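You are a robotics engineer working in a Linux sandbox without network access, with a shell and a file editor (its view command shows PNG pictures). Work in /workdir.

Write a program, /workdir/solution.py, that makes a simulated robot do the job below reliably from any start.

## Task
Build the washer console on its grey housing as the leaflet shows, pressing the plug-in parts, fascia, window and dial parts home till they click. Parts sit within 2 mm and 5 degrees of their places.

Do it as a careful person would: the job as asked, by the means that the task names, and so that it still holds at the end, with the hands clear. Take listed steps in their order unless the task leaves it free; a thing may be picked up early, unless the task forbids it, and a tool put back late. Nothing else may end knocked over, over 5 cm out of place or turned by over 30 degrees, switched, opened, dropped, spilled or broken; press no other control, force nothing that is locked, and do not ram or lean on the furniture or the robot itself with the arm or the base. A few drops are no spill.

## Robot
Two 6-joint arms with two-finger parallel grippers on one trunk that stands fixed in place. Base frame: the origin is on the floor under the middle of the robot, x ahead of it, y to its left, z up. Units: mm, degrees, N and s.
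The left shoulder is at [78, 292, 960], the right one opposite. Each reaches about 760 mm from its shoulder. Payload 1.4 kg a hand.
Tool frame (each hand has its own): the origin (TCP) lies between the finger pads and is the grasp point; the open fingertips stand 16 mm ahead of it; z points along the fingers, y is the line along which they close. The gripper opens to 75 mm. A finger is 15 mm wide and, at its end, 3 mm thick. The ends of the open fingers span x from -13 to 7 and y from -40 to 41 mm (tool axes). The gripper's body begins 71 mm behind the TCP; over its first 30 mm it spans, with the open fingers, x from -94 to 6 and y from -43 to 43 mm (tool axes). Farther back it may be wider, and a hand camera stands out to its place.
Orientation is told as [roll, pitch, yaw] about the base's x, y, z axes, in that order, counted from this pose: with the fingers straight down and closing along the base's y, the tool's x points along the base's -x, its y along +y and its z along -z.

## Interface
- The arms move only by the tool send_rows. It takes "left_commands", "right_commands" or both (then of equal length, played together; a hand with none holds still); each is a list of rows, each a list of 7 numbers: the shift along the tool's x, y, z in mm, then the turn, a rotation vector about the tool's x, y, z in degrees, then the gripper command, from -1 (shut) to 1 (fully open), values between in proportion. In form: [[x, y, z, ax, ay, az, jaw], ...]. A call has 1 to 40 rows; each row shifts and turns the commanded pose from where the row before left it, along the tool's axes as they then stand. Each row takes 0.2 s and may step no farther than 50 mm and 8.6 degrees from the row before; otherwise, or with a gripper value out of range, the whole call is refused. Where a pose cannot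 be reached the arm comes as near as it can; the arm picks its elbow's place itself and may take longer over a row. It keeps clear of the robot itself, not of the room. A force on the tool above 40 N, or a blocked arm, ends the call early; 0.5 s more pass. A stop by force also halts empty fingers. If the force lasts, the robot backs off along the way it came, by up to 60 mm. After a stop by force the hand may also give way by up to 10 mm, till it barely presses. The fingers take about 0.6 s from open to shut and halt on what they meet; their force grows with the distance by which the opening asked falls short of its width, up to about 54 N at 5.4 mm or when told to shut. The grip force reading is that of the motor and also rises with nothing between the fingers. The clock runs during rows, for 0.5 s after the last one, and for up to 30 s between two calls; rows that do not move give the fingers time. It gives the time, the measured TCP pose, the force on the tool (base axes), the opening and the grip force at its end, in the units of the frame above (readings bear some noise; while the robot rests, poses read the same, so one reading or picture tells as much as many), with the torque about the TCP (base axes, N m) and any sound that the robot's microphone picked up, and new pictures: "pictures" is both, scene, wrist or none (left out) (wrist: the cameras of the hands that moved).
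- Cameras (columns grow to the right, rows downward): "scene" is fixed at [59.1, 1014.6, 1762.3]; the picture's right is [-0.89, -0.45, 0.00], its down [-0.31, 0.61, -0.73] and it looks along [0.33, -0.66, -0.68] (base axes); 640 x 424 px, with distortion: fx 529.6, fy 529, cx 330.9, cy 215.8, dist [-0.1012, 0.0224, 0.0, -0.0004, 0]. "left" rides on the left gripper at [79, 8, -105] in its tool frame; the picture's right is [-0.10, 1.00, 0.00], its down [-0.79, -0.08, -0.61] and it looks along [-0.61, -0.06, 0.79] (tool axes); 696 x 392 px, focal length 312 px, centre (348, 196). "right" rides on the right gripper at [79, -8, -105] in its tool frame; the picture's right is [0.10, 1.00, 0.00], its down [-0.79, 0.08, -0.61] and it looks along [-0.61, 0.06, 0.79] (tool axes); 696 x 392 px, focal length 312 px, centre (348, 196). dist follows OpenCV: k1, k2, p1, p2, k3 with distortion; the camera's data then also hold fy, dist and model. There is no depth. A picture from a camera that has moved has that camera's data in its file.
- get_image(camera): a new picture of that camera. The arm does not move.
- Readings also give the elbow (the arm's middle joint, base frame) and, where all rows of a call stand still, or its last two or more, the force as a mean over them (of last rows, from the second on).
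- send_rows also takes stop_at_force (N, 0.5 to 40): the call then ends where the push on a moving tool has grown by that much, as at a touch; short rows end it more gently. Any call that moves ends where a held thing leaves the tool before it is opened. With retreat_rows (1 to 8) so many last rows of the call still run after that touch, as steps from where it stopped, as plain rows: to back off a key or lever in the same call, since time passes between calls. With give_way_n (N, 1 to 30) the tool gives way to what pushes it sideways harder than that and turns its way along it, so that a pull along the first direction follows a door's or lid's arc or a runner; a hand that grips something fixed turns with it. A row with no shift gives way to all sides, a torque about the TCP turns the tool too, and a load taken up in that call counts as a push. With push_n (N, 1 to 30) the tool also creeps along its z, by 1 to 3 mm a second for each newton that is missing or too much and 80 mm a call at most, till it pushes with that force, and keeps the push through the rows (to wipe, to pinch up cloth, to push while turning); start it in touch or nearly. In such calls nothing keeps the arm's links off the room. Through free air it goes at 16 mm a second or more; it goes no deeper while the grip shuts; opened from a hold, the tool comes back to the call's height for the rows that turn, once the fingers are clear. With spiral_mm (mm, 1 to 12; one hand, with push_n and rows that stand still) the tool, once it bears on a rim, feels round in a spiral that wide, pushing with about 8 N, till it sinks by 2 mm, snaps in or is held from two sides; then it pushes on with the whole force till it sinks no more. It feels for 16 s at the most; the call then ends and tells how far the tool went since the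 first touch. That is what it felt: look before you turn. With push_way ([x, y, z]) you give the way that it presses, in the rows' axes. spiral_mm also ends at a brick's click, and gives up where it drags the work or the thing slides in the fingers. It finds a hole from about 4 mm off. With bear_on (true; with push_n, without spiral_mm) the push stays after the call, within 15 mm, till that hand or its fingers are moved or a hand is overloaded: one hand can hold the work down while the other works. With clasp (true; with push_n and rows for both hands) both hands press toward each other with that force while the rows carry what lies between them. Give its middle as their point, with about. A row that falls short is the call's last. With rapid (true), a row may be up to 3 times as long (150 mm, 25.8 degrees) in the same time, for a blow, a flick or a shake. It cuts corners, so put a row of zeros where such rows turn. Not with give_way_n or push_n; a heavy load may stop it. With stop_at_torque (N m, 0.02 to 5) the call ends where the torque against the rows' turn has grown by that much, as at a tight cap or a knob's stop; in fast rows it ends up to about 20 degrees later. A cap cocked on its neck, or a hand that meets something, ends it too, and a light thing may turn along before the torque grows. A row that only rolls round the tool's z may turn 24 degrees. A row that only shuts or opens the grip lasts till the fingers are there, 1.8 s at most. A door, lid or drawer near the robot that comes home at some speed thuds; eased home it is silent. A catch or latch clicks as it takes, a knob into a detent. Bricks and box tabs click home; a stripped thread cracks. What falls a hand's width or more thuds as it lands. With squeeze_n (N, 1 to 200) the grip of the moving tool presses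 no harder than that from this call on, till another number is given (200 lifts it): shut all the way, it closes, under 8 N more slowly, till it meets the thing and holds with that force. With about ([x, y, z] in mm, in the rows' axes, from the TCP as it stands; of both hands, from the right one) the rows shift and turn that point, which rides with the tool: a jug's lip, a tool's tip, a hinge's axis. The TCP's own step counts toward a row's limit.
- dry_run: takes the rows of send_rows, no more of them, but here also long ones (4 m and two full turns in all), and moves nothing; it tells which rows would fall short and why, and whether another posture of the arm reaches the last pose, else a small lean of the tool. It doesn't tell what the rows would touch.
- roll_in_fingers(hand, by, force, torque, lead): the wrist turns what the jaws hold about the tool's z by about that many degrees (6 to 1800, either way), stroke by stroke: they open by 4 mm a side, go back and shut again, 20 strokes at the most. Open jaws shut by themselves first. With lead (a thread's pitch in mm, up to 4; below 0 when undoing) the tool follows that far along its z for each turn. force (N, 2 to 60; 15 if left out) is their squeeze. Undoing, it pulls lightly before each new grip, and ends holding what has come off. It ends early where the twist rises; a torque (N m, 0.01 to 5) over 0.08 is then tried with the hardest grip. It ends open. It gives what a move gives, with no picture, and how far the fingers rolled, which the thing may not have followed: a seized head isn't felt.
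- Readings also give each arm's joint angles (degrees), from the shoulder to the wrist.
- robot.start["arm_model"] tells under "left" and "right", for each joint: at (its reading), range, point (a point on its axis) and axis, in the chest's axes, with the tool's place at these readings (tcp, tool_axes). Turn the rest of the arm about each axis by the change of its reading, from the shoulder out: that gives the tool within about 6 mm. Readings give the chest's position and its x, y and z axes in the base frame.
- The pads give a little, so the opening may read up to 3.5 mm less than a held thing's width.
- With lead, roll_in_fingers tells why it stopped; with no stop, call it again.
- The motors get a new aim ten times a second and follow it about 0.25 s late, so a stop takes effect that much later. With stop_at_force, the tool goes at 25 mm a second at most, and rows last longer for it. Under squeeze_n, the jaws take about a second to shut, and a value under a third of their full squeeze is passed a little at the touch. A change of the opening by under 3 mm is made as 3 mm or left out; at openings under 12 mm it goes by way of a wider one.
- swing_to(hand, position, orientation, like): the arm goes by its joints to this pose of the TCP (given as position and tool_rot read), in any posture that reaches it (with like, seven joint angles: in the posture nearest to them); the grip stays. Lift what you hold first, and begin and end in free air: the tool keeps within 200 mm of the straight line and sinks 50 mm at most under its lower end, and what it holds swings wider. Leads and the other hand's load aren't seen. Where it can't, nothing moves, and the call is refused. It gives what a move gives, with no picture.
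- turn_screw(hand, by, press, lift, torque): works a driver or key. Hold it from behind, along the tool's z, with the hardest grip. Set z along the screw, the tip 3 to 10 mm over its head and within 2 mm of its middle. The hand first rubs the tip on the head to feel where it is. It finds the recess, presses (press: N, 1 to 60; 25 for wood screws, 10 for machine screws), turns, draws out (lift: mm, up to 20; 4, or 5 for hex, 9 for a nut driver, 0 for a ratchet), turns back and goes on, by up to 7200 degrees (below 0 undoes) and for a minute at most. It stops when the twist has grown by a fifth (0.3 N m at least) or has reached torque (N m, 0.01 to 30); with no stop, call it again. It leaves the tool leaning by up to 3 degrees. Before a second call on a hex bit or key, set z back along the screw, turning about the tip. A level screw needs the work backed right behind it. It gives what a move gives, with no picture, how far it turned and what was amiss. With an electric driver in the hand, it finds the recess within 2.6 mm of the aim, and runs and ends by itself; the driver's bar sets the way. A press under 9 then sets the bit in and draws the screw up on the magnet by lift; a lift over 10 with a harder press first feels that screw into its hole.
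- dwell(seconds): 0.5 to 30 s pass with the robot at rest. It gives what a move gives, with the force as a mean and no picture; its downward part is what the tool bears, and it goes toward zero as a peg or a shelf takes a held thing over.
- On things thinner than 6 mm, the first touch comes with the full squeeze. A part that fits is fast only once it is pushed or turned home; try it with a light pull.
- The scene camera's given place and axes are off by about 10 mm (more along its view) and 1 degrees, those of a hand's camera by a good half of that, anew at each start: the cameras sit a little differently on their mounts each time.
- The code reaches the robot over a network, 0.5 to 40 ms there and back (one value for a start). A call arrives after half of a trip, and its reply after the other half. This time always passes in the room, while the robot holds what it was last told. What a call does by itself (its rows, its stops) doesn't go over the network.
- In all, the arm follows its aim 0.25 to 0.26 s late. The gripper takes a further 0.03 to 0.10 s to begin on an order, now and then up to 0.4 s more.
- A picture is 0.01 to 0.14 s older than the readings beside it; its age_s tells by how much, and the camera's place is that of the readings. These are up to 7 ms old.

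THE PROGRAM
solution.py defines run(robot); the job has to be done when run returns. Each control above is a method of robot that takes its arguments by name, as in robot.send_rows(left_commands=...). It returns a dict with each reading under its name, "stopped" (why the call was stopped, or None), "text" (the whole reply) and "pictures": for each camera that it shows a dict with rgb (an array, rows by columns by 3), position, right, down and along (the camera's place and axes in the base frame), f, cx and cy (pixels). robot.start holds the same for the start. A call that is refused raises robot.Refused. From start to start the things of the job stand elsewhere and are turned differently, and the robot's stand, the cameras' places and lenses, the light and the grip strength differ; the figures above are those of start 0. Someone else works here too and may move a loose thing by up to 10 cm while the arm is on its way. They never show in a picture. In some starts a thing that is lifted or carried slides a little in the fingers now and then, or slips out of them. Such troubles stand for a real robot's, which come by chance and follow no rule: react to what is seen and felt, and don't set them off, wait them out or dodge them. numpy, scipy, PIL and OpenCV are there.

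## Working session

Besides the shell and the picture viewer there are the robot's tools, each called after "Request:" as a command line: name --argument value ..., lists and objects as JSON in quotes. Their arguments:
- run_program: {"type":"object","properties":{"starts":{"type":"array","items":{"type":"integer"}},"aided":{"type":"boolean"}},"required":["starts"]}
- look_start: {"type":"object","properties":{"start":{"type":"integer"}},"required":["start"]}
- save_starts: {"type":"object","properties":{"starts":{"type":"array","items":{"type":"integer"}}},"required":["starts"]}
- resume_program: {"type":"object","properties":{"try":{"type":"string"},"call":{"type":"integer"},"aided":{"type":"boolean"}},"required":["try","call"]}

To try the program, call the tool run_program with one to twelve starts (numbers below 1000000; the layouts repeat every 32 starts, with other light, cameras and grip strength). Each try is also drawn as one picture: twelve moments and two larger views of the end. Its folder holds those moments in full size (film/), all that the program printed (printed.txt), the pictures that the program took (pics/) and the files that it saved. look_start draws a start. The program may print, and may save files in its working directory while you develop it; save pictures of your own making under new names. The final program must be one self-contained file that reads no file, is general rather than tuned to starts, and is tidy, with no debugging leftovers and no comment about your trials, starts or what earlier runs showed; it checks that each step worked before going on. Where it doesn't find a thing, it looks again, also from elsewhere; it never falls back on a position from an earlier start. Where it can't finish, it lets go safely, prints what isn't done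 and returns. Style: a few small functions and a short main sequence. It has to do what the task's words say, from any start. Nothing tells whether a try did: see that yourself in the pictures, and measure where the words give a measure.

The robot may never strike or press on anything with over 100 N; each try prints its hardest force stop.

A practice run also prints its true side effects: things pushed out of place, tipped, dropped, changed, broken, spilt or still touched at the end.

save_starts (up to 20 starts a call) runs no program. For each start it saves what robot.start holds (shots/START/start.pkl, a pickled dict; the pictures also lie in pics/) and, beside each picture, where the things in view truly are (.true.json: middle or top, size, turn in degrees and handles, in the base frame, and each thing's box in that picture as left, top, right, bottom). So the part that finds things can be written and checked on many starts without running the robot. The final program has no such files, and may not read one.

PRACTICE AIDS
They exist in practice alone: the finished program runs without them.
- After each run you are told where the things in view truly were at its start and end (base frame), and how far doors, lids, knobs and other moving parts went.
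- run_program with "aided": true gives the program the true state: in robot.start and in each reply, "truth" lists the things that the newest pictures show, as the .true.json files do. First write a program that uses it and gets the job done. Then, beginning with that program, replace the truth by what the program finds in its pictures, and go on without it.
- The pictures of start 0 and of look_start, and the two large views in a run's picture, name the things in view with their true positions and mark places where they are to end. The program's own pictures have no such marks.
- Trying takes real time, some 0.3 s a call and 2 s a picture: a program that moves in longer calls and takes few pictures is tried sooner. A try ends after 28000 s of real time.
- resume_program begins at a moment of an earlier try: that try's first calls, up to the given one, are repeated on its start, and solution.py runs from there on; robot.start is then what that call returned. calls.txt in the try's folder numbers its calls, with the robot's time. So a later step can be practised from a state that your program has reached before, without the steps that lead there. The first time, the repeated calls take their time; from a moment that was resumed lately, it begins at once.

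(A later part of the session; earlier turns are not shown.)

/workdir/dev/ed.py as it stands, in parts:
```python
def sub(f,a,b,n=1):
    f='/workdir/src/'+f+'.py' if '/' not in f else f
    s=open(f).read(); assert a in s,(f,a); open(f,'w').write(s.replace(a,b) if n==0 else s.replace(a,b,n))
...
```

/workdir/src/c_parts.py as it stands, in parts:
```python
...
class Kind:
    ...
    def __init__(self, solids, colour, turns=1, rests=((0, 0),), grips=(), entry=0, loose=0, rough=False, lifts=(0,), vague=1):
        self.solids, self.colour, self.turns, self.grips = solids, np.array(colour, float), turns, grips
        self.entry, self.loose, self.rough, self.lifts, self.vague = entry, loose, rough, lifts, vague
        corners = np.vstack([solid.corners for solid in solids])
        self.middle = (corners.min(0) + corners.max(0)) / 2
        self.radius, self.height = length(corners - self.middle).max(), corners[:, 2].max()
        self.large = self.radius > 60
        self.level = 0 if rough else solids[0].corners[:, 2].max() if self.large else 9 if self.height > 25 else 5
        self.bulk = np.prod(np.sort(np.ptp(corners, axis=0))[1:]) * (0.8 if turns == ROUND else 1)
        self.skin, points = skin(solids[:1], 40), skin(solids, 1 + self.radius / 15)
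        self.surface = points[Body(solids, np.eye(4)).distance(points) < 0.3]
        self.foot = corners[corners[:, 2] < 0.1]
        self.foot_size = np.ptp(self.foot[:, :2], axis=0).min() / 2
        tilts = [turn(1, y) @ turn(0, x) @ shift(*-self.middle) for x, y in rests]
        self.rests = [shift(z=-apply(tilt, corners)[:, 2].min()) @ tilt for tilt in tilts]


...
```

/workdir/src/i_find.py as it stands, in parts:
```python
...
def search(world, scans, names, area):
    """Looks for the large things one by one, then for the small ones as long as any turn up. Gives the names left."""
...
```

```bash
cd /workdir; cat src/k_work.py; cat dev/trace.py
```

```text
# ---------------------------------------------------------------- handling the parts

SQUEEZE = 30
ASIDE = [(0, 0), (0, 0), (1.2, 0), (-1.2, 0), (0, 1.2), (0, -1.2)]


def check_reach(world, arm, pose):
    """Asks the robot whether the arm can get to a pose."""
    if not arm.can_follow(clear_route(world, arm, raised(pose, 40)) + [pose]):
        arm.setbacks.append((pose, 3))
        raise Trouble("a pose is out of reach")


def take(world, part, move):
    """Grips a part and lifts it."""
    arm, part.pose = move.arm, move.pick
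    arm.grip(move.width + 9)
    travel(world, arm, raised(part.pose @ move.grasp, 40))
    check_there(world, arm, part)
    check_reach(world, arm, part.pose @ move.grasp)
    check_reach(world, arm, move.put @ move.grasp)
    arm.settle(raised(part.pose @ move.grasp, 14), within=1.5)
    check_there(world, arm, part)
    arm.settle(part.pose @ move.grasp, size=0.8)
    arm.grip(0, squeeze_n=SQUEEZE)
    if not 0.75 * move.width - 1 < arm.width < move.width + 3:
        arm.grip(move.width + 9)
        raise Trouble(f"the {part.name} is not in the fingers")
    arm.held, arm.in_hand, arm.gripped = part, inv(arm.tool()) @ part.pose, arm.width
    arm.in_hand[1, 3] -= (arm.in_hand @ move.grasp)[1, 3]
    arm.move([raised(arm.tool(), 35)], step=12)
    observe(world, [arm])


def carry(world, arm, pose):
    travel(world, arm, pose @ inv(arm.in_hand))


def let_go(arm, gap):
    """Opens the fingers by `gap` and lifts them clear."""
    arm.held = None
    arm.grip(arm.width + gap)
    arm.ease(raised(arm.tool(), 10), 0.4)
    arm.move([raised(arm.tool(), 22)], step=12)


def set_down(world, arm, pose):
    """Stands the held part on the table."""
    part = arm.held
    carry(world, arm, raised(pose, 25))
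    check_load(world, [arm])
    if not has_room(world, arm, raised(pose, 2)):
        pose = standing(part)
    arm.settle(raised(pose, 8) @ inv(arm.in_hand), within=1.5)
    observe(world, [arm])
    arm.ease(raised(pose, -1.5) @ inv(arm.in_hand), 0.6)
    part.pose = standing(part)
    let_go(arm, 9)


def call_watcher(world, arm, place):
    """Brings the other hand to where it can watch the work. Gives the arms that look on."""
    other = world.other(arm)
    other.jaw = NARROW
    for pose in watch_poses(world, other, arm, place)[:4]:
        with contextlib.suppress(Trouble):
            travel(world, other, pose)
            return [arm, other]
    return [arm]


def line_up(world, eyes, place, within):
    """Holds the part at `place()` till the pictures no longer change where the hand has to be."""
    arm = eyes[0]
    for _ in range(4):
        before = arm.as_told(place() @ inv(arm.in_hand))
        arm.settle(place() @ inv(arm.in_hand), within, tries=2)
        observe(world, eyes)
        if length((arm.as_told(place() @ inv(arm.in_hand)) - before)[:2, 3]) < within:
            return


def lower(arm, place, high, low):
    """Lowers the held part with a small shake, which helps it to find its way in."""
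    steps = int(high - low)
    heights = np.r_[np.linspace(high, low, steps), low, low, low]
    arm.shake([raised(place, height) @ inv(arm.in_hand) for height in heights], [0.5] * steps + [0.35, 0.2, 0])


def check_housing(world, eyes, outlines):
    """Finds the housing anew, and gives up on the move, if the pictures don't show it where it was."""
    housing = world.named("housing")[0]
    if support(outlines, topmost(world, housing)) < 0.15:
        for arm in eyes[::-1]:
            park(world, arm)
        find_again(world, housing)
        raise Trouble("the housing has moved")


def is_in_mouth(part, place):
    beside, above = misfit(part, place)
    return beside < 2 and above < part.kind.entry + 1.5


def fit_in(world, arm, host, seat, clicks):
    """Puts the held part into its seat on `host`, and presses it till it clicks if it is of that kind."""
    part, kind, heard, eyes = arm.held, arm.held.kind, arm.clicks, [arm]
    high = headroom(world.relief(part), kind, host.pose @ seat)
    carry(world, arm, raised(host.pose @ seat, high))
    for number, aside in enumerate(ASIDE):
        if len(eyes) == 1:
            eyes = call_watcher(world, arm, host.pose @ seat)
        check_housing(world, eyes, check_load(world, eyes))
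        if not has_room(world, arm, raised(host.pose @ seat, kind.loose)):
            raise Trouble(f"the {part.name} has slid too far in the fingers")
        if not number and high > kind.entry + 25:
            line_up(world, eyes, lambda: raised(host.pose @ seat, high - 10), 2)
        line_up(world, eyes, lambda: raised(host.pose @ shift(*aside) @ seat, kind.entry + 3.5), 0.8)
        lower(arm, host.pose @ shift(*aside) @ seat, kind.entry + 3.5, kind.loose - 3)
        observe(world, eyes)
        if not clicks and misfit(part, host.pose @ seat)[1] < (2.2 if kind.radius > 100 else 4 + kind.loose / 3):
            return eyes
        if clicks and arm.clicks == heard and is_in_mouth(part, host.pose @ seat):
            park(world, world.other(arm))
            eyes = [arm]
            arm.press(host.pose @ seat @ inv(arm.in_hand), apply(host.pose @ seat, (*clicks, 0)), 24 if kind.loose else 31)
            if kind.loose and arm.clicks == heard:
                part.pose = raised(host.pose @ seat, 1.5)
                let_go(arm, 5)
                raise Trouble(f"the {part.name} lies in its seat but has not clicked")
        if clicks and arm.clicks > heard:
            return eyes
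        arm.ease(raised(host.pose @ seat, kind.entry + 8) @ inv(arm.in_hand), 0.5)
    raise Trouble(f"the {part.name} does not go in")


def poke(world, part, point):
    """Presses with the fingertips on a part that lies in the mouth of its seat. Gives whether it clicked."""
    arm, tool, opening = way_to_poke(world, part, point)
    hold = inv(part.pose) @ tool
    arm.grip(opening)
    travel(world, arm, raised(tool, 30))
    observe(world, [arm])
    arm.settle(raised(part.pose @ hold, 8))
    observe(world, [arm])
    arm.ease(raised(part.pose @ hold, -1), 0.5)
    clicked = arm.press(raised(part.pose @ hold, -2), apply(part.pose, (*point, part.kind.height)))
    arm.move([raised(arm.tool(), 30)], step=10)
    return clicked


def drag(world, part, arm, tool, pull):
    """Lays the shut fingers on a part that can't be gripped where it lies, and draws it along."""
    hold = inv(part.pose) @ tool
    arm.grip(6)
    travel(world, arm, raised(tool, 30))
    check_there(world, arm, part)
    arm.setbacks.append((tool, 0.4))
    arm.settle(raised(part.pose @ hold, 10), within=1.5, size=0.6)
    check_there(world, arm, part)
    arm.ease(raised(part.pose @ hold, -1), 0.4)
    way = [shift(*pull * share) @ part.pose @ hold for share in (0, *np.linspace(0, 1, 8), 1, 1)]
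    forces = [1] + [2.5] * 8 + [1, 0]
    part.pose = shift(*pull) @ part.pose
    arm.send([arm.pressing(pose, apply(pose, (0, 0, 16)), force) for pose, force in zip(way, forces)], step=4)
    arm.move([raised(way[-1], 35)], step=10)


def is_seated(world, eyes, part):
    """Whether a part that doesn't click has gone all the way down to its place."""
    place = inv(part.host.pose) @ part.pose
    observe(world, eyes)
    guesses = [raised(part.pose, height) for height in (0, 4, 8, 12)]
    edges = best_guess(world, eyes, part, guesses, np.r_[1, 1, 1.5, np.full(3, 40 / part.kind.radius)], shift(*part.middle()))
    return edges > 0.2 and misfit(part, part.host.pose @ place)[1] < 2 + part.kind.loose / 3


def put_aside(world, arm):
    """Stands the held part on the nearest bare spot, as it lies in the fingers if need be."""
    part, relief = arm.held, world.relief(arm.held)
    puts = places_aside(world, relief, part)
    cost = awkwardness(arm, relief, raised(puts, 2) @ inv(arm.in_hand), np.full(len(puts), round(arm.width) + 6))
    cost += length(puts[:, :3, 3] - part.pose[:3, 3]) / 300 + length(puts[:, :3, 0] - part.pose[:3, 0])
    if not np.isfinite(cost.min(initial=np.inf)):
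        raise Trouble(f"no place for the {part.name}")
    set_down(world, arm, puts[cost.argmin()])


def recover(world):
    """Lifts the hands clear, and puts down what they still hold."""
    for arm in world.arms:
        with contextlib.suppress(Trouble):
            arm.send([arm.aim] * 5)
        with contextlib.suppress(Trouble):
            if arm.has_lost_load():
                part, arm.held = arm.held, None
                part.pose = resting(world.relief(part), part)
                arm.grip(arm.gripped + 4)
            if arm.tool()[2, 3] < TABLE + 90:
                arm.move([raised(arm.tool(), 30)], step=10)
    for arm in world.arms:
        if arm.held:
            with contextlib.suppress(Trouble):
                put_aside(world, arm)


def loose_part(world, name):
    """The nearest part of that name that isn't built in yet, freshly looked at, and once more if it had moved."""
    part = min((thing for thing in world.named(name) if not thing.host), key=lambda thing: abs(thing.middle()[0] - 250))
    before = part.middle()
    find_again(world, part)
    if length(part.middle() - before) > 20:
        find_again(world, part)
    return part


def carry_out(world, part, move, host=None, clicks=None):
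    """Makes one move with a part. Gives whether it is built in then."""
    arm, heard = move.arm, move.arm.clicks
    seat = inv(host.pose) @ raised(move.put, -part.kind.loose) if move.final else None
    try:
        take(world, part, move)
        if not move.final:
            set_down(world, arm, move.put)
            return False
        eyes = fit_in(world, arm, host, seat, clicks)
    except Trouble:
        if not (clicks and move.final and arm.clicks > heard):
            arm.setbacks.append(((move.put if arm.held else move.pick) @ move.grasp, 0.4))
            raise
    part.pose, part.host = host.pose @ seat, host
    with contextlib.suppress(Trouble):
        let_go(arm, 5)
        if not clicks and not is_seated(world, eyes, part):
            part.host = None
        park(world, world.other(arm))
    return part.host is host


def lies_at(part, place):
    """Whether a loose part lies in the mouth of its place, in any of the turns in which it looks the same."""
    return any(is_in_mouth(part, place @ turn(2, yaw)) for yaw in np.linspace(0, 360, part.kind.turns, endpoint=False))


def clear_beside(world, part):
    """Moves aside the loose part that lies nearest to one that the hands can't get at."""
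    gaps = {other: other.distance(part.corners()).min() for other in world.things
            if other.kind.grips and not other.host and other is not part}
    nearest = min(gaps, key=gaps.get, default=None)
    if gaps.get(nearest, np.inf) > 80:
        raise Trouble(f"no way to take the {part.name}")
    find_again(world, nearest)
    if not (move := rough_move(world, nearest)):
        raise Trouble(f"the {nearest.name} is in the way of the {part.name}")
    carry_out(world, nearest, move)


def advance(world, part, host, place, clicks):
    """Brings a part one move nearer to its place. Gives whether it is built in then."""
    move = next_move(world, part, host.pose @ shift(*place))
    if (not move or move.cost > 6) and (way := way_to_drag(world, part)):
        drag(world, part, *way)
    elif not move:
        clear_beside(world, part)
    else:
        return carry_out(world, part, move, host, clicks)
    return False


def install(world, name, host_name, place, clicks):
    """One step of the leaflet. It begins anew, from a fresh look, whenever something goes wrong."""
    why, poked = f"the {name} does not stay in its place", False
    for _ in range(14):
        try:
            if any(arm.held for arm in world.arms):
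                raise Trouble(why)
            part, host = loose_part(world, name), world.named(host_name)[0]
            if world.group(host) == [host] and not host.host:
                find_again(world, host)
            poked = clicks and not poked and lies_at(part, host.pose @ shift(*place))
            if poke(world, part, clicks) if poked else advance(world, part, host, place, clicks):
                part.pose, part.host = host.pose @ shift(*place), host
                return
        except Trouble as trouble:
            why = str(trouble)
            recover(world)
    raise Lost(why)


def run(robot):
    world, to_do = World(robot), list(STEPS)
    try:
        survey(world)
        lay = world.named("board")[0].middle()
        while to_do:
            install(world, *to_do[0])
            if to_do.pop(0) is STEPS[0] and not world.named("board rest"):
                look_for(world, ["board rest"], look_around(world, lay, 220))
    except (Trouble, Lost) as trouble:
        print(f"Stopped: {trouble}. Not built in: {', '.join(step[0] for step in to_do)}.")
        recover(world)
    for arm in world.arms * 2:
        with contextlib.suppress(Trouble):
            park(world, arm)


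# ======================= dev only: logging, overlays, checkpoints
import os,pickle,time,resource
T0=time.time()
np.set_printoptions(precision=1,suppress=True,linewidth=200)
CALLS=[0]; SHOT=[0]
LOG=open('log.txt','w'); NOTES=[]
def P(*a): print(f'{CALLS[0]:4d}',*[f'{x:.2f}' if isinstance(x,(float,np.floating)) else x for x in a],flush=True,file=LOG)
class Spy:
    def __init__(s,robot): s.r=robot; s.start=robot.start; s.Refused=robot.Refused; s.truth=None
    def __getattr__(s,k):
        f=getattr(s.r,k)
        def g(**kw):
            CALLS[0]+=1; r=f(**kw)
            if k=='get_image': s.truth=r.get('truth')
            if k!='dry_run' and (r.get('heard') or r.get('stopped')): P('   #',r.get('heard') or '',r.get('stopped') or '')
            if k!='dry_run' and 'out of reach' in r.get('text',''): P('   #',[l for l in r['text'].split('\n') if 'out of reach' in l])
            if k=='dry_run' and 'short' in r['text']: WHY.append(r['text'][r['text'].find('('):][:75])
            return r
        return g
def draw(view,outs,s=2,g=0.7):
    im=cv2.resize((255*(view.rgb.clip(0,255)/255)**g).astype(np.uint8)[:,:,::-1].copy(),None,fx=s,fy=s,interpolation=cv2.INTER_CUBIC)
    for o in outs:
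        if not len(o.local): continue
        o.measure(2); m=o.misses()[0]; at=o.pixels()[0]
        for (x,y),w,e in zip((at+.5)*s-.5,o.weight,m):
            cv2.circle(im,(int(round(x*8)),int(round(y*8))),8,(0,255,0) if w>.2 and abs(e)<.8 else (0,0,255),-1,cv2.LINE_AA,3)
    return im
def wrap_fn(name,after=None,before=None,cls=None):
    f=getattr(cls,name) if cls else globals()[name]
    def g(*a,**k):
        b=before(*a,**k) if before else None
        r=f(*a,**k)
        if after: after(r,b,*a,**k)
        return r
    setattr(cls,name,g) if cls else globals().__setitem__(name,g)
def _obs(outs,b,world,arms,*x):
    os.makedirs('my',exist_ok=True)
    for i,a in enumerate(arms): cv2.imwrite(f'my/{CALLS[0]-len(arms)+1+i:04d}.jpg',draw(a.view,[o for o in outs if o.view is a.view]),[1,80])
    for i,a in enumerate(arms): cv2.imwrite(f'my/{CALLS[0]-len(arms)+1+i:04d}r.jpg',a.view.raw['rgb'][:,:,::-1],[1,95])
    pickle.dump(dict(state(world),views=[(a.side,{k:v for k,v in a.view.raw.items() if k in('f','cx','cy')},a.view.pose,a.view.width) for a in arms]),open(f'my/{CALLS[0]:04d}.pkl','wb'))
    P('      obs',*[f'{x.side[0]} drift {untwist(inv(x.tool_at(x.q,x.play))@x.tool())}'+(f' sup {support(outs,x.held):.2f}' if x.held else '') for x in arms])
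wrap_fn('observe',_obs)
wrap_fn('__init__',lambda r,b,v,pic,*a:setattr(v,'raw',pic),cls=View)
def state(world):
    return dict(n=CALLS[0],things=[(t.name,t.pose,world.things.index(t.host) if t.host else None) for t in world.things],
      arms=[{k:(world.things.index(v) if k=='held' and v else v) for k,v in a.__dict__.items() if k not in('robot','reply','view')} for a in world.arms])
def checkpoint(world,tag):
    st=dict(state(world),bare=np.packbits(world.bare),table=np.packbits(world.table))
    pickle.dump(st,open(f'cp_{st["n"]}.pkl','wb')); P('CHECKPOINT',tag,f'cpu {time.process_time():.0f} real {time.time()-T0:.0f} mem {resource.getrusage(0).ru_maxrss//1024}')
def restore(robot,path):
    st=pickle.load(open(path,'rb')); CALLS[0]=st['n']; w=World.__new__(World)
    w.things=[Thing(n,p) for n,p,h in st['things']]; w.bare,w.table=(np.unpackbits(st[k])[:CELLS.prod()].reshape(CELLS).astype(bool) for k in('bare','table'))
    for t,(n,p,h) in zip(w.things,st['things']): t.host=None if h is None else w.things[h]
    w.arms=[]
    for d in st['arms']:
        a=Arm.__new__(Arm); a.__dict__.update(d); a.robot=robot; a.gripped=d.get('gripped',0); a.held=None if d['held'] is None else w.things[d['held']]; w.arms.append(a)
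    return w
def where(t): return f'{t.name} {t.middle().round()} yaw {heading(t.pose[:3,0]):.0f} tilt {angle(t.pose[:3,2],UP):.0f}'
def _tr(self,*a): Exception.__init__(self,*a); NOTES.append(f'{CALLS[0]} {a[0]}') if 'clear way' not in a[0] else 0; P('TROUBLE',*a,*(WHY if 'clear way' in a[0] or 'reach' in a[0] else []))
Trouble.__init__=_tr
wrap_fn('survey',lambda r,b,w:(P('SURVEY unknown',unknown(w),*[where(t) for t in w.things if t.name in('housing','board','fascia')]),checkpoint(w,'survey')))
wrap_fn('install',lambda r,b,w,name,*a:checkpoint(w,'DONE '+name))
wrap_fn('sweep',lambda r,b,w:P('SWEEP',len(r)))
LAST={}
wrap_fn('refined',lambda r,b,s,t,*a,**k:LAST.__setitem__(t.pose.tobytes(),r))
def _fa(r,b,w,t):
    P('  found',where(t),f'moved {length(t.middle()-apply(b,t.kind.middle)):.1f} {angle(b[:3,2],t.pose[:3,2]):.0f} best {max(LAST.values()):.2f}')
wrap_fn('find_again',_fa,lambda w,t:(LAST.clear(),t.pose.copy())[1])
wrap_fn('drag',lambda r,b,w,p,a,t,pull:NOTES.append(f'drag {p.name}'),lambda w,p,a,t,pull:P('DRAG',p.name,a.side,pull,f'lean {lean(t):.0f} roll {t[2,1]:.2f}',apply(t,(0,0,16))-p.middle()))
wrap_fn('next_move',lambda m,b,w,part,goal:P('MOVE none') if not m else P('MOVE',part.name,m.arm.side,f'w {m.width:.0f} cost {m.cost:.1f}','final' if m.final else f'via {m.put[:2,3].round()} tilt {angle(m.put[:3,2],UP):.0f}',f'leans {lean(m.pick@m.grasp):.0f} {lean(m.put@m.grasp):.0f}'))
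wrap_fn('take',lambda r,b,w,part,m:P('  taken w',m.arm.width,'in hand',untwist(m.arm.in_hand@m.grasp)))
wrap_fn('explained',lambda r,b,*a:LAST.__setitem__('e',0) or globals().__setitem__('EXPL',r))
wrap_fn('support',lambda r,b,o,t=None:t and globals().__setitem__('SUP',r))
_check_there=check_there
def check_there(w,a,t):
    b=t.middle(); globals().update(SUP=-1.,EXPL=-1.)
    try: _check_there(w,a,t)
    finally: P('    there edges',SUP,'share',EXPL,'moved',t.middle()-b)
wrap_fn('check_load',lambda r,b,w,e:P('    load',untwist(e[0].in_hand@inv(b)),'sup',support(r,e[0].held),'base',support(r,topmost(w,w.named('housing')[0])),'w',e[0].width),lambda w,e:e[0].in_hand.copy())
wrap_fn('call_watcher',lambda r,b,w,a,pl:P('    watcher',(r[1].tool()@r[1].mount)[:3,3]-pl[:3,3] if len(r)>1 else None))
wrap_fn('line_up',lambda r,b,w,e,pl,x:P('    lined',untwist(inv(pl())@e[0].held.pose)))
_misfit=misfit
def misfit(part,place):
    import sys
    r=_misfit(part,place); c=sys._getframe(1).f_code.co_name
    if c!='check_load' and r[0]<12: P('    misfit',c,r,untwist(inv(place)@part.pose))
    return r
wrap_fn('best_guess',lambda r,b,w,arms,t,g,*a:P('    guess',r,untwist(inv(g[0])@t.pose)))
wrap_fn('pressing',before=lambda a,pose,pt,f:P(f'      press {f}',(a.tool()-pose)[:3,3],a.force),cls=Arm)
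wrap_fn('press',lambda r,b,a,*x:P('    PRESS',r),cls=Arm)
wrap_fn('poke',lambda r,b,w,p,pt:(P('  POKED',r),NOTES.append(f'poke {p.name} {r}')))
wrap_fn('glide',lambda r,b,a,p:P('      glide',a.side[0],(a.told-a.aim)[:3,3],a.force) if length((a.told-a.aim)[:3,3])>12 or length(a.force)>7 else 0,cls=Arm)
wrap_fn('grip',lambda r,b,a,w,**k:P('    shut',a.width) if not w else 0,cls=Arm)
wrap_fn('recover',lambda r,b,w:P('  recovered'))
wrap_fn('put_aside',before=lambda w,a:P('  put aside',a.held.name))
WHY=[]
wrap_fn('route',lambda r,b,a,rel,*st:WHY.append('route' if r else 'none'))
wrap_fn('clear_route',before=lambda w,a,p,*x:(WHY.clear(),WHY.extend([a.tool()[:3,3].round(),p[:3,3].round(),w.other(a).tool()[:3,3].round()])))
_run=run
RESUME=None
def run(robot):
    spy=Spy(robot)
    try: _run(spy) if not RESUME else _resume(spy)
    finally: print(f'cpu {time.process_time():.0f} real {time.time()-T0:.0f} mem {resource.getrusage(0).ru_maxrss//1024};','; '.join(NOTES)[-700:])
def _resume(spy):
    w=restore(spy,RESUME)
    for step in STEPS[sum(t.host is not None for t in w.things):][:UPTO]: install(w,*step)
    for a in w.arms: park(w,a)
```

```bash
cd /workdir; cat dev/ed.py dev/lib.py dev/refind.py dev/dragtest.py; python3 - <<'E'
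import sys; sys.path.insert(0,'dev')
from ed import *
sub('src/c_parts.py','self.large = self.radius > 60','self.large = bool(self.radius > 60)')
E
dev/build.sh t; export OMP_NUM_THREADS=1; time python3 dev/refind.py 053_start113 "key frame" 160 198 202 205 208 211 214v
```

```text
def sub(f,a,b,n=1):
    f='/workdir/src/'+f+'.py' if '/' not in f else f
    s=open(f).read(); assert a in s,(f,a); open(f,'w').write(s.replace(a,b) if n==0 else s.replace(a,b,n))
def cut(f,a,b,new):
    """replace from the start of a up to (not including) b"""
    f='/workdir/src/'+f+'.py' if '/' not in f else f
    s=open(f).read(); i=s.index(a); j=len(s) if b is None else s.index(b,i+1); open(f,'w').write(s[:i]+new+s[j:])
import glob,pickle,sys,os,time
for f in sorted(glob.glob('/workdir/src/[a-z]_*.py')): exec(compile(open(f).read(),f,'exec'))
sys.path.insert(0,'/workdir'); from mont import mont
np.set_printoptions(precision=2,suppress=True,linewidth=170)
def things1():
    N=['board','housing','fascia','key frame','red key','blue key','grey key','grey key','grey key','green key','light ring','buzzer','relay','relay','capacitor','display','rotor','knob','bezel','cap','window','plug tray','dial tray']
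    T=[Thing(n,p) for n,p in zip(N,pickle.load(open('/workdir/dev/ob1.pkl','rb'))+pickle.load(open('/workdir/dev/ob2.pkl','rb')))]
    T[15].pose=shift(502,404,740)@turn(2,-46)@KINDS['display'].rests[0]
    T[16].pose=raised(T[16].pose,740-T[16].corners()[:,2].min())
    return T+[Thing('leaflet',shift(690,30,740)@turn(2,-90)),Thing('bin',shift(740,470,740)@turn(2,-90))]
def draw(view,outs,s=2,g=0.7):
    im=cv2.resize((255*(view.rgb.clip(0,255)/255)**g).astype(np.uint8)[:,:,::-1].copy(),None,fx=s,fy=s,interpolation=cv2.INTER_CUBIC)
    for o in outs:
        if not len(o.local): continue
        o.measure(2); m=o.misses()[0]; at=o.pixels()[0]
        for (x,y),w,e in zip((at+.5)*s-.5,o.weight,m):
            cv2.circle(im,(int(round(x*8)),int(round(y*8))),8,(0,255,0) if w>.2 and abs(e)<.8 else (0,0,255),-1,cv2.LINE_AA,3)
    return im
class Fake:
    def __init__(s,n): s.start=pickle.load(open(f'/workdir/shots/{n}/start.pkl','rb'))
ALIAS={'console housing':'housing','circuit board':'board','console fascia':'fascia','film capacitor':'capacitor','time display':'display','selector rotor':'rotor','display window':'window','dial bezel':'bezel','programme grip':'knob','centre cap':'cap','trim holder':'dial tray','parts holder':'plug tray'}
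def truths(st,L):
    out={}
    for l in [st]+L:
        for t in l.get('truth') or []: out[t['name'],tuple(t['centre'])]=dict(t,kind=ALIAS.get(t['name'],t['name'].replace(' push','')))
    return list(out.values())
LOGS={int(f.split('start')[1].split('/')[0]):f for f in sorted(glob.glob('/workdir/runs/03[12]*/log.pkl'))}
def load_survey(n):
    st,L=pickle.load(open(LOGS[n],'rb')); w=World(type('R',(),dict(start=st))); V=[]; first={}
    for l in [dict(side=a.side,pic=st['pictures'][a.side],q=a.q,play=0,width=a.width) for a in w.arms]+L:
        v=View(l['pic']); v.arm=w.arms[l['side']=='right']; v.q,v.play,v.width=l['q'],l['play'],l['width']; v.arm.place(v); V.append(v)
    return w,V,truths(st,L)
def ortho(V,z=745,s=1.,box=(150,-620,900,620)):
    x0,y0,x1,y1=box; P=np.stack(np.meshgrid(np.arange(y1,y0,-1/s),np.arange(x1,x0,-1/s))[::-1]+(0,) if 0 else [*np.meshgrid(np.arange(y1,y0,-1/s),np.arange(x1,x0,-1/s))[::-1]],-1); P=np.dstack([P,np.full(P.shape[:2],z)])
    acc=np.zeros(P.shape); W=np.zeros(P.shape[:2])+1e-9
    for v in V:
        px=np.stack(np.meshgrid(np.arange(0,696,4),np.arange(0,392,4)),-1); hid=cast(v.carried(),v.pose[:3,3],v.rays(px.reshape(-1,2)))[2].reshape(px.shape[:2])>=0
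        hid=cv2.dilate(hid.astype(np.float32),np.ones((7,7))); p=v.project(P); d=P-v.pose[:3,3]
        w=v.shows(p)*(d@v.pose[:3,2]>30)*(1-sample(hid,p/4))*(np.abs(d[...,2])/length(d)**2*300)**4; acc+=w[...,None]*sample(v.rgb,p); W+=w
    return np.ascontiguousarray((acc/W[...,None]).clip(0,255).astype(np.uint8)[:,:,::-1])
VERBOSE=0
def check(w,T):
    out=[];E=[]
    for t in T:
        c=[x for x in w.things if x.name==t['kind']]
        if not c: out.append(f"MISSING {t['kind']}"); continue
        x=min(c,key=lambda x:length(x.middle()-t['centre'])); e=x.middle()-t['centre']; E.append(e)
    E=np.array(E); med=np.median(E,0)
    for t in T:
        c=[x for x in w.things if x.name==t['kind']]
        if not c: continue
        x=min(c,key=lambda x:length(x.middle()-t['centre'])); e=x.middle()-t['centre']; tilt=angle(x.pose[:3,2],UP)
        dy=wrap(heading(x.pose[:3,0])-t['yaw']); dy=0 if x.kind.turns>2 else wrap(dy*x.kind.turns)/x.kind.turns
        if length(e-med)>3.5 or abs(tilt-t['tilt'])>6 or (abs(dy)>5 and abs(x.pose[2,0])<.5): out.append(f"{t['kind']} {e} tilt {tilt:.0f}/{t['tilt']} yaw {dy:.0f}")
    print('  median',med,'sd',np.median(np.abs(E-med),0)*1.48,*out,sep=' | ')
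def load_state(n,tag):
    w,V,T=load_survey(n); th,fl=pickle.load(open(f'/workdir/dev/{tag}{n}.pkl','rb')); w.things=[Thing(*x) for x in th]
    for a,f in zip(w.arms,fl): a.flaws,a.mount=f
    for v in V: v.arm.place(v)
    return w,V,T
def save_state(w,n,tag): pickle.dump(([(x.name,x.pose) for x in w.things],[(a.flaws,a.mount) for a in w.arms]),open(f'/workdir/dev/{tag}{n}.pkl','wb'))
def errs(w,T):
    return ' '.join(f"{t['kind']} {(x.middle()-t['centre']).round(1)} {wrap(2*(heading(x.pose[:3,0])-t['yaw']))/2:.1f}" for t in T for x in w.named(t['kind']) if x.kind.radius>60)
def against(w,n):
    G=[Thing(*x) for x in pickle.load(open(f'/workdir/dev/gt{n}.pkl','rb'))[0]]; out=[]
    for g in G:
        c=w.named(g.name)
        if not c: out.append('MISSING '+g.name); continue
        x=min(c,key=lambda x:length(x.middle()-g.middle())); e=x.middle()-g.middle(); a=angle(x.pose[:3,2],g.pose[:3,2]); b=angle(x.pose[:3,0],g.pose[:3,0]); b=0 if g.kind.turns>2 else min(b,180-b) if g.kind.turns==2 else b
        if length(e)>3+30*g.kind.rough or a>8 or b>8: out.append(f'{g.name} {e} {a:.0f} {b:.0f}')
    print('  ',*out,'| low:',[(x.name,round(float(x.score),2)) for x in w.things if x.score<.38],sep=' ; ')
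def rundir(r): return sorted(glob.glob(f'/workdir/runs/{r}*'))[-1]
def load_cp(r,n):
    """world at checkpoint n, or at the observation n (with its views)"""
    d=rundir(r); cps=sorted(int(f.split('cp_')[1][:-4]) for f in glob.glob(d+'/cp_*.pkl')); st=pickle.load(open(f'{d}/cp_{max([c for c in cps if c<=n] or cps[:1])}.pkl','rb'))
    if os.path.exists(f'{d}/my/{n:04d}.pkl'): st.update(pickle.load(open(f'{d}/my/{n:04d}.pkl','rb')))
    w=World.__new__(World); w.things=[Thing(n_,p) for n_,p,h in st['things']]; w.bare,w.table=(np.unpackbits(st[k])[:CELLS.prod()].reshape(CELLS).astype(bool) for k in('bare','table'))
    for t,(n_,p,h) in zip(w.things,st['things']): t.host=None if h is None else w.things[h]
    w.arms=[]
    for x in st['arms']:
        a=Arm.__new__(Arm); a.__dict__.update(x); a.held=None if x['held'] is None else w.things[x['held']]; w.arms.append(a)
    for i,(side,pic,pose,width) in enumerate(st.get('views',[])):
        a=w.arms[side=='right']; a.view=v=View(dict(pic,rgb=cv2.imread(f"{d}/my/{n-len(st['views'])+1+i:04d}r.jpg")[:,:,::-1]),pose); v.arm=a; v.riders=[Body(finger_solids(width)+PALM[:1],inv(a.mount))]; w.view=v
    return w
def where(t): return f'{t.name} {t.middle().round()} yaw {heading(t.pose[:3,0]):.0f} tilt {angle(t.pose[:3,2],UP):.0f}'
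def say(m): return f"{m.arm.side} w {m.width:.0f} {'final' if m.final else f'via {m.put[:2,3].round()} tilt {angle(m.put[:3,2],UP):.0f}'} leans {lean(m.pick@m.grasp):.0f} {lean(m.put@m.grasp):.0f} yaw {heading(-(m.pick@m.grasp)[:3,0]):.0f}"
def replay(run,n):
    """world at observation n, with arm.look giving the recorded views"""
    w=load_cp(run,n); st=pickle.load(open(f'{rundir(run)}/my/{n:04d}.pkl','rb')); eyes=[w.arms[s=='right'] for s,*_ in st['views']]
    for a in eyes:
        v=a.view; v.q,v.play,v.width=a.q,a.play,a.width
        a.look=(lambda a:lambda:(a.place(a.view),a.view)[1])(a)
    return w,eyes
# refind.py RUN NAME reach call call ... : sightings from recorded views
exec(open('/workdir/dev/lib.py').read())
run,name,reach=sys.argv[1],sys.argv[2],int(sys.argv[3]); views=[]
for n in sys.argv[4:]:
    w=load_cp(run,int(n.rstrip('v'))); views.append(w.view)
t=min([t for t in w.named(name) if not t.host],key=lambda t:min(length(t.middle()-v.pose[:3,3]) for v in views)); known=[x for x in w.things if x is not t]
print(where(t))
if sys.argv[-1].endswith('v'):
    _r=refined
    def refined(s,t,*a,**k):
        r=_r(s,t,*a,**k); print('   ',round(r,2),where(t),round(explained(s,t),2)); return r
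t0=time.time(); f=sightings(w,as_one([t]),known,views,t.middle()[:2]+np.array([[-1],[1]])*(reach+t.kind.radius)); print([(round(float(s),2),where(x)) for s,x in f],time.time()-t0)
if f: mont([draw(v,[Outline(v,f[0][1],known)],1) for v in views],'/workdir/v/a.png',2,1,sys.argv[4:])
def _run(robot):
    w=World(robot); survey(w)
    for name in ('knob','light ring','capacitor'):
        part=w.named(name)[0]
        if min(length(part.middle()[:2]-[60,-300]),length(part.middle()[:2]-[60,300]))>700:
            for k in range(5):
                try:
                    find_again(w,part)
                    if part.middle()[0]<600: break
                    move=rough_move(w,part)
                    if move and move.cost<6: P('rough',move.cost); carry_out(w,part,move)
                    elif way:=way_to_drag(w,part): drag(w,part,*way)
                    else: clear_beside(w,part)
                except Trouble: recover(w)
    for a in w.arms: park(w,a)
2247 solution.py
key frame [527. 316. 762.] yaw 109 tilt 1
    0.04 key frame [528. 316. 764.] yaw 109 tilt 1 0.0
    0.11 key frame [537. 328. 755.] yaw 113 tilt 37 0.5
    0.1 key frame [537. 327. 755.] yaw 113 tilt 39 0.56
    0.08 key frame [535. 327. 763.] yaw 112 tilt 38 0.35
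    0.05 key frame [535. 324. 760.] yaw 108 tilt 60 0.33
    0.18 key frame [521. 369. 746.] yaw 117 tilt 0 0.85
    0.14 key frame [516. 368. 751.] yaw 117 tilt 90 0.84
    0.14 key frame [516. 368. 751.] yaw -63 tilt 90 0.84
    0.68 key frame [520. 369. 752.] yaw 117 tilt 37 0.95
    0.68 key frame [520. 369. 752.] yaw 117 tilt 37 0.95
    0.21 key frame [519. 369. 752.] yaw 117 tilt 20 0.85
    0.17 key frame [519. 369. 751.] yaw 117 tilt 14 0.83
[(0.58, 'key frame [520. 369. 752.] yaw 117 tilt 37'), (0.1, 'key frame [537. 328. 755.] yaw 113 tilt 37'), (0.04, 'key frame [528. 316. 764.] yaw 109 tilt 1')] 3.6117043495178223
real	0m4.268s
user	0m4.039s
sys	0m0.224s
```

```bash
cd /workdir; for r in runs/04[4-9]* runs/05*; do [ -f $r/log.txt ] && grep -n -E "slipped|leaves|left the|thud" $r/log.txt | sed "s|^|$r |" | cut -c1-220; done; cat dev/pr.sh
```

```text
runs/047_start104 349: 708    #  stopped in row 24 (left hand): the held thing left the tool; the commanded pose is now the measured one
runs/047_start104 350: 708 TROUBLE stopped in row 24 (left hand): the held thing left the tool; the commanded pose is now the measured one
runs/047_start104 351: 709 TROUBLE the rotor has slipped out
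runs/047_start105 98: 260    #  stopped in row 11 (left hand): the held thing left the tool; the commanded pose is now the measured one
runs/047_start105 99: 260 TROUBLE stopped in row 11 (left hand): the held thing left the tool; the commanded pose is now the measured one
runs/047_start105 100: 261 TROUBLE the relay has slipped out
runs/047_start106 532:1050    #  stopped in row 1 (right hand): the held thing left the tool; the commanded pose is now the measured one
runs/047_start106 533:1050 TROUBLE stopped in row 1 (right hand): the held thing left the tool; the commanded pose is now the measured one
runs/047_start106 534:1052 TROUBLE the fascia has slipped out
runs/053_start113 62: 191    #  stopped in row 9 (left hand): the held thing left the tool; the commanded pose is now the measured one
runs/053_start113 63: 191 TROUBLE stopped in row 9 (left hand): the held thing left the tool; the commanded pose is now the measured one
runs/053_start113 64: 192 TROUBLE the key frame has slipped out
#!/bin/bash
# pr.sh RUN [exclude regex]
d=$(ls -d /workdir/runs/$1* | tail -1); grep -v -E "${2:-  obs|  press }" $(ls $d/log.txt $d/printed.txt 2>/dev/null | head -1) | uniq -c | sed -E 's/^ +1 //; s/ +/ /g; s/\[ /[/g; s/\.([] ])/\1/g' | cut -c1-200
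```

```bash
cd /workdir; sed -n 340,362p runs/047_start104/log.txt | cut -c1-200; echo; sed -n 90,108p runs/047_start105/log.txt | cut -c1-200; echo; sed -n 522,548p runs/047_start106/log.txt | cut -c1-200; echo; sed -n 54,70p runs/053_start113/log.txt | cut -c1-200; grep -n "^ *\(70[4-9]\|71[0]\)" runs/047_start104/calls.txt | cut -c1-200; for r in runs/047* runs/05[03]*; do echo $r; grep "  load" $r/log.txt | awk '{print}' | python3 -c "
import sys,re
for l in sys.stdin:
    v=[float(x) for x in re.search(r'\[(.*?)\]',l)[1].split()]
    if max(map(abs,v[:3]))>2.5 or max(map(abs,v[3:]))>6: print('   ',l.strip()[:120])
"; done
```

```text
 691   found rotor [320. 324. 750.] yaw 179 tilt 107 moved 0.7 1 best 0.40
 691 MOVE rotor left w 25 via [313. 335.] tilt 38 leans 27 42
 695       obs l drift [ 0.3 -0.3  0.3 -0.1 -0.2 -0. ]
 695     there edges 0.41 share 0.92 moved [-0.3  0.4 -0. ]
 701       obs l drift [ 0.4 -0.2  0.5 -0.1 -0.1 -0. ]
 701     there edges 0.42 share 0.91 moved [ 0.5 -0.1 -0. ]
 703     shut 23.60
 705       obs l drift [ 0.  -0.4  0.9 -0.1 -0.1 -0. ] sup 0.58
 705   taken w 23.60 in hand [-0.7 -0.   0.1 -0.1  0.2  0.4]
 708    #  stopped in row 24 (left hand): the held thing left the tool; the commanded pose is now the measured one
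 708 TROUBLE stopped in row 24 (left hand): the held thing left the tool; the commanded pose is now the measured one
 709 TROUBLE the rotor has slipped out
 712   recovered
 715       obs l drift [ 1.5 -0.4  0.3 -0.  -0.2  0.1]
 719       obs l drift [ 0.1 -0.2 -0.   0.3  0.2  0.2]
 722       obs l drift [-0.7  0.6 -1.7  0.1  0.3  0. ]
 722   found rotor [317. 325. 760.] yaw -146 tilt 38 moved 3.0 2 best 0.42
 722 MOVE rotor left w 14 final leans 23 15
 726       obs l drift [0.2 0.8 0.2 0.3 0.3 0.1]
 726     there edges 0.41 share 0.88 moved [-0.4  0.1 -0. ]
 732       obs l drift [0.7 0.5 0.4 0.3 0.3 0.1]
 732     there edges 0.45 share 0.88 moved [ 0.2 -0.  -0. ]
 736     shut 12.50

 242 MOVE relay left w 19 final leans 35 55
 247       obs l drift [-0.3 -0.8  1.5 -0.1  0.2  0. ]
 247     there edges 0.64 share 0.94 moved [ 0.5 -0.1  0. ]
 253       obs l drift [-0.  -0.9  1.7 -0.1  0.3  0. ]
 253     there edges 0.57 share 0.91 moved [-0.1  0.6  0. ]
 256     shut 18.20
 258       obs l drift [-0.1 -0.5  1.7 -0.1  0.3  0. ] sup 0.67
 258   taken w 18.20 in hand [-0.7 -0.   0.3 -0.2 -1.2  0.1]
 260    #  stopped in row 11 (left hand): the held thing left the tool; the commanded pose is now the measured one
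 260 TROUBLE stopped in row 11 (left hand): the held thing left the tool; the commanded pose is now the measured one
 261 TROUBLE the relay has slipped out
 264   recovered
 267       obs l drift [-0.1 -0.9  0.6  0.3  0.2  0.1]
 271       obs l drift [-0.1  0.9  1.  -0.3 -0.3  0.1]
 274       obs l drift [ 0.   0.3  0.8 -0.1 -0.1  0. ]
 274   found relay [306. 397. 747.] yaw 95 tilt 90 moved 60.5 45 best 0.65
 274 MOVE relay left w 19 via [ 308. -152.] tilt 90 leans 15 15
 278       obs l drift [ 0.3 -0.2  0.7 -0.   0.1 -0. ]
 278     there edges 0.54 share 0.82 moved [0.3 0.2 0. ]

1028       obs r drift [ 0.   0.2 -1.2  0.1  0.   0. ]
1031       obs r drift [-0.1 -0.7 -0.5 -0.  -0.2  0.1]
1034       obs r drift [ 0.2  1.  -0.1  0.1 -0.3 -0. ]
1034   found fascia [570.  -8. 756.] yaw -92 tilt 0 moved 0.6 0 best 0.70
1034 MOVE fascia right w 60 final leans 45 45
1038       obs r drift [-0.8  0.  -1.2  0.1 -0.3 -0.1]
1038     there edges 0.83 share 0.00 moved [-0.1  0.7 -0. ]
1044       obs r drift [-0.4  0.1 -0.3 -0.1 -0.3  0. ]
1044     there edges 0.72 share 0.00 moved [ 0.  -0.4  0. ]
1048     shut 59.80
1050    #  stopped in row 1 (right hand): the held thing left the tool; the commanded pose is now the measured one
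1050 TROUBLE stopped in row 1 (right hand): the held thing left the tool; the commanded pose is now the measured one
1052 TROUBLE the fascia has slipped out
1054   recovered
1057       obs r drift [ 0.4 -0.  -1.6  0.2  0.3 -0. ]
1060       obs r drift [-0.1 -0.3 -0.6  0.  -0.2  0. ]
1063       obs r drift [-0.1  1.1 -0.1  0.3 -0.4 -0.1]
1063   found fascia [565. -11. 757.] yaw -92 tilt 0 moved 1.9 0 best 0.63
1063 MOVE fascia left w 60 final leans 45 45
1069       obs l drift [ 0.5  0.  -2.1  0.  -0.4  0. ]
1069 TROUBLE the fascia has moved
1069     there edges 0.66 share 0.00 moved [ 0.4  0.2 -0.1]
1072   recovered
1077       obs r drift [ 0.2  0.4 -1.2  0.1  0.  -0. ]
1080       obs r drift [-0.1 -0.  -0.6  0.  -0.2 -0.1]
1083       obs r drift [ 0.   0.5 -0.4  0.2 -0.3 -0. ]
1083   found fascia [565. -11. 756.] yaw -92 tilt 0 moved 0.8 0 best 0.70

 175 MOVE key frame left w 22 cost 0.0 final leans 0 0
 179       obs l drift [ 0.3  0.2  0.1  0.2 -0.  -0.1]
 179     there edges 0.69 share 0.91 moved [ 0.3 -0.2 -0. ]
 185       obs l drift [ 0.1 -0.2  0.6  0.1 -0.  -0.1]
 185     there edges 0.64 share 0.85 moved [-0.1  0.3  0. ]
 187     shut 21.30
 189       obs l drift [-0.1 -0.5  0.7  0.2 -0.  -0.1] sup 0.59
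 189   taken w 21.30 in hand [-0.6 -0.1 -1.7  0.2  0.3  0.1]
 191    #  stopped in row 9 (left hand): the held thing left the tool; the commanded pose is now the measured one
 191 TROUBLE stopped in row 9 (left hand): the held thing left the tool; the commanded pose is now the measured one
 192 TROUBLE the key frame has slipped out
 195   recovered
 198       obs l drift [ 0.6 -0.1  0.4 -0.   0.   0.1]
 202       obs l drift [ 0.2  0.3  0.1  0.1 -0.   0. ]
 205       obs l drift [ 0.1  0.1  0.1  0.  -0.1  0.1]
 208       obs l drift [-0.5  0.  -0.7  0.1  0.   0. ]
 211       obs l drift [ 0.6  0.1  0.  -0.1  0.1  0. ]
704:704 1613.6 s send_rows
705:705 1614.4 s send_rows
706:706 1614.8 s dry_run
707:707 1620.4 s send_rows
708:708 1625.7 s send_rows
709:709 1627.2 s send_rows
710:710 1628.3 s send_rows
runs/047_start104
    213     load [ 1.2  0.  -2.7 -0.4  6.   0.4] sup 0.69 base 0.00 w 18.20
    1072     load [-3.7 -0.1  5.9  0.4  0.3  0.1] sup 0.39 base 0.50 w 12.50
runs/047_start105
runs/047_start106
    1395     load [  0.3  -0.   -0.7  -0.1 -11.4   0.1] sup 0.23 base 0.30 w 28.30
runs/047_start107
    558     load [-4.2 -0.1  5.3 -0.   1.4  0.3] sup 0.43 base 0.00 w 12.60
runs/050_start108
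    1241     load [-5.  -0.  -5.   0.5  2.1 -0. ] sup 0.49 base 0.00 w 33.20
runs/050_start109
runs/050_start110
    446     load [-3.8 -0.1  4.2  0.2  6.9  0. ] sup 0.57 base 0.46 w 17.00
runs/050_start111
runs/053_start112
    635     load [ 1.3  0.2  0.1 -0.2 -6.5 -0.1] sup 0.34 base 0.67 w 23.80
runs/053_start113
runs/053_start114
    212     load [  4.8   0.1   0.3   0.  -20.8   0.2] sup 0.46 base 0.66 w 18.20
    467     load [ 2.3  0.1 -0.4 -0.2 -8.7  0. ] sup 0.47 base 0.00 w 12.70
    509     load [ 4.9  0.3  3.5 -0.5  1.6  0. ] sup 0.50 base 0.67 w 12.80
runs/053_start115
```

```bash
cd /workdir; cat dev/stats.py; for r in 047 050 053; do python3 dev/stats.py $r; done
```

```text
import glob,sys,re,collections
T=collections.defaultdict(list)
for f in sorted(glob.glob('/workdir/runs/*/log.txt')):
    if f.split('/')[3]<sys.argv[1]: continue
    n=0
    for l in open(f):
        if ' lined ' in l: pass
        if 'misfit' in l and ('fit_in' in l or 'is_in_mouth' in l) and last.split()[1] in('obs','#'): n+=1
        m=re.search(r'DONE (.*) cpu',l)
        if m: T[m[1]].append(n); n=0
        last=l
for k,v in T.items(): print(f'{k:12s}',*v)
board        1 1 2 1 1 1 1 1 1 1 1 1
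key frame    2 1 1 1 1 1 1 1 2 1 1
relay        1 1 1 1 1 1 2 2 1 1 1 1 1 1 1 1 1 1 1 1 1 1
capacitor    1 1 1 1 3 1 1 1 1 1 1
buzzer       1 1 1 1 1 1 1 1 2 4 1
display      1 1 1 1 1 2 1 1 1 1
rotor        1 1 1 1 1 1 1 1 1 1
light ring   1 1 1 1 1 1 1 1 1 1
red key      1 1 1 1 2 1 1 1 1 1
blue key     1 1 1 1 1 1 1 2 1 1
grey key     2 2 1 1 1 1 1 1 1 1 1 1 1 1 1 1 1 1 1 1 1 1 1 1 1 1 1 1
green key    1 1 1 1 1 1 1 1
fascia       1 1 1 1 1 1 1 1
window       1 1 2 1 1 7 1 1
bezel        1 1 1 1 7 2 1
knob         1 1 1 1 1 1 1
cap          7 1 1 1 1 1 1
board        1 1 1 1 1 1 1 1
key frame    1 1 1 1 2 1 1
relay        1 1 1 1 1 1 1 1 1 1 1 1 1 1
capacitor    3 1 1 1 1 1 1
buzzer       1 1 1 1 2 4 1
display      1 1 2 1 1 1 1
rotor        1 1 1 1 1 1 1
light ring   1 1 1 1 1 1 1
red key      1 2 1 1 1 1 1
blue key     1 1 1 1 2 1 1
grey key     1 1 1 1 1 1 1 1 1 1 1 1 1 1 1 1 1 1 1 1
green key    1 1 1 1 1 1
fascia       1 1 1 1 1 1
window       2 1 1 7 1 1
bezel        1 1 7 2 1
knob         1 1 1 1 1
cap          1 1 1 1 1
board        1 1 1 1
key frame    2 1 1
relay        1 1 1 1 1 1
capacitor    1 1 1
buzzer       2 4 1
display      1 1 1
rotor        1 1 1
light ring   1 1 1
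red key      1 1 1
blue key     2 1 1
grey key     1 1 1 1 1 1 1 1 1
green key    1 1 1
fascia       1 1 1
window       7 1 1
bezel        2 1
knob         1 1
cap          1 1
```

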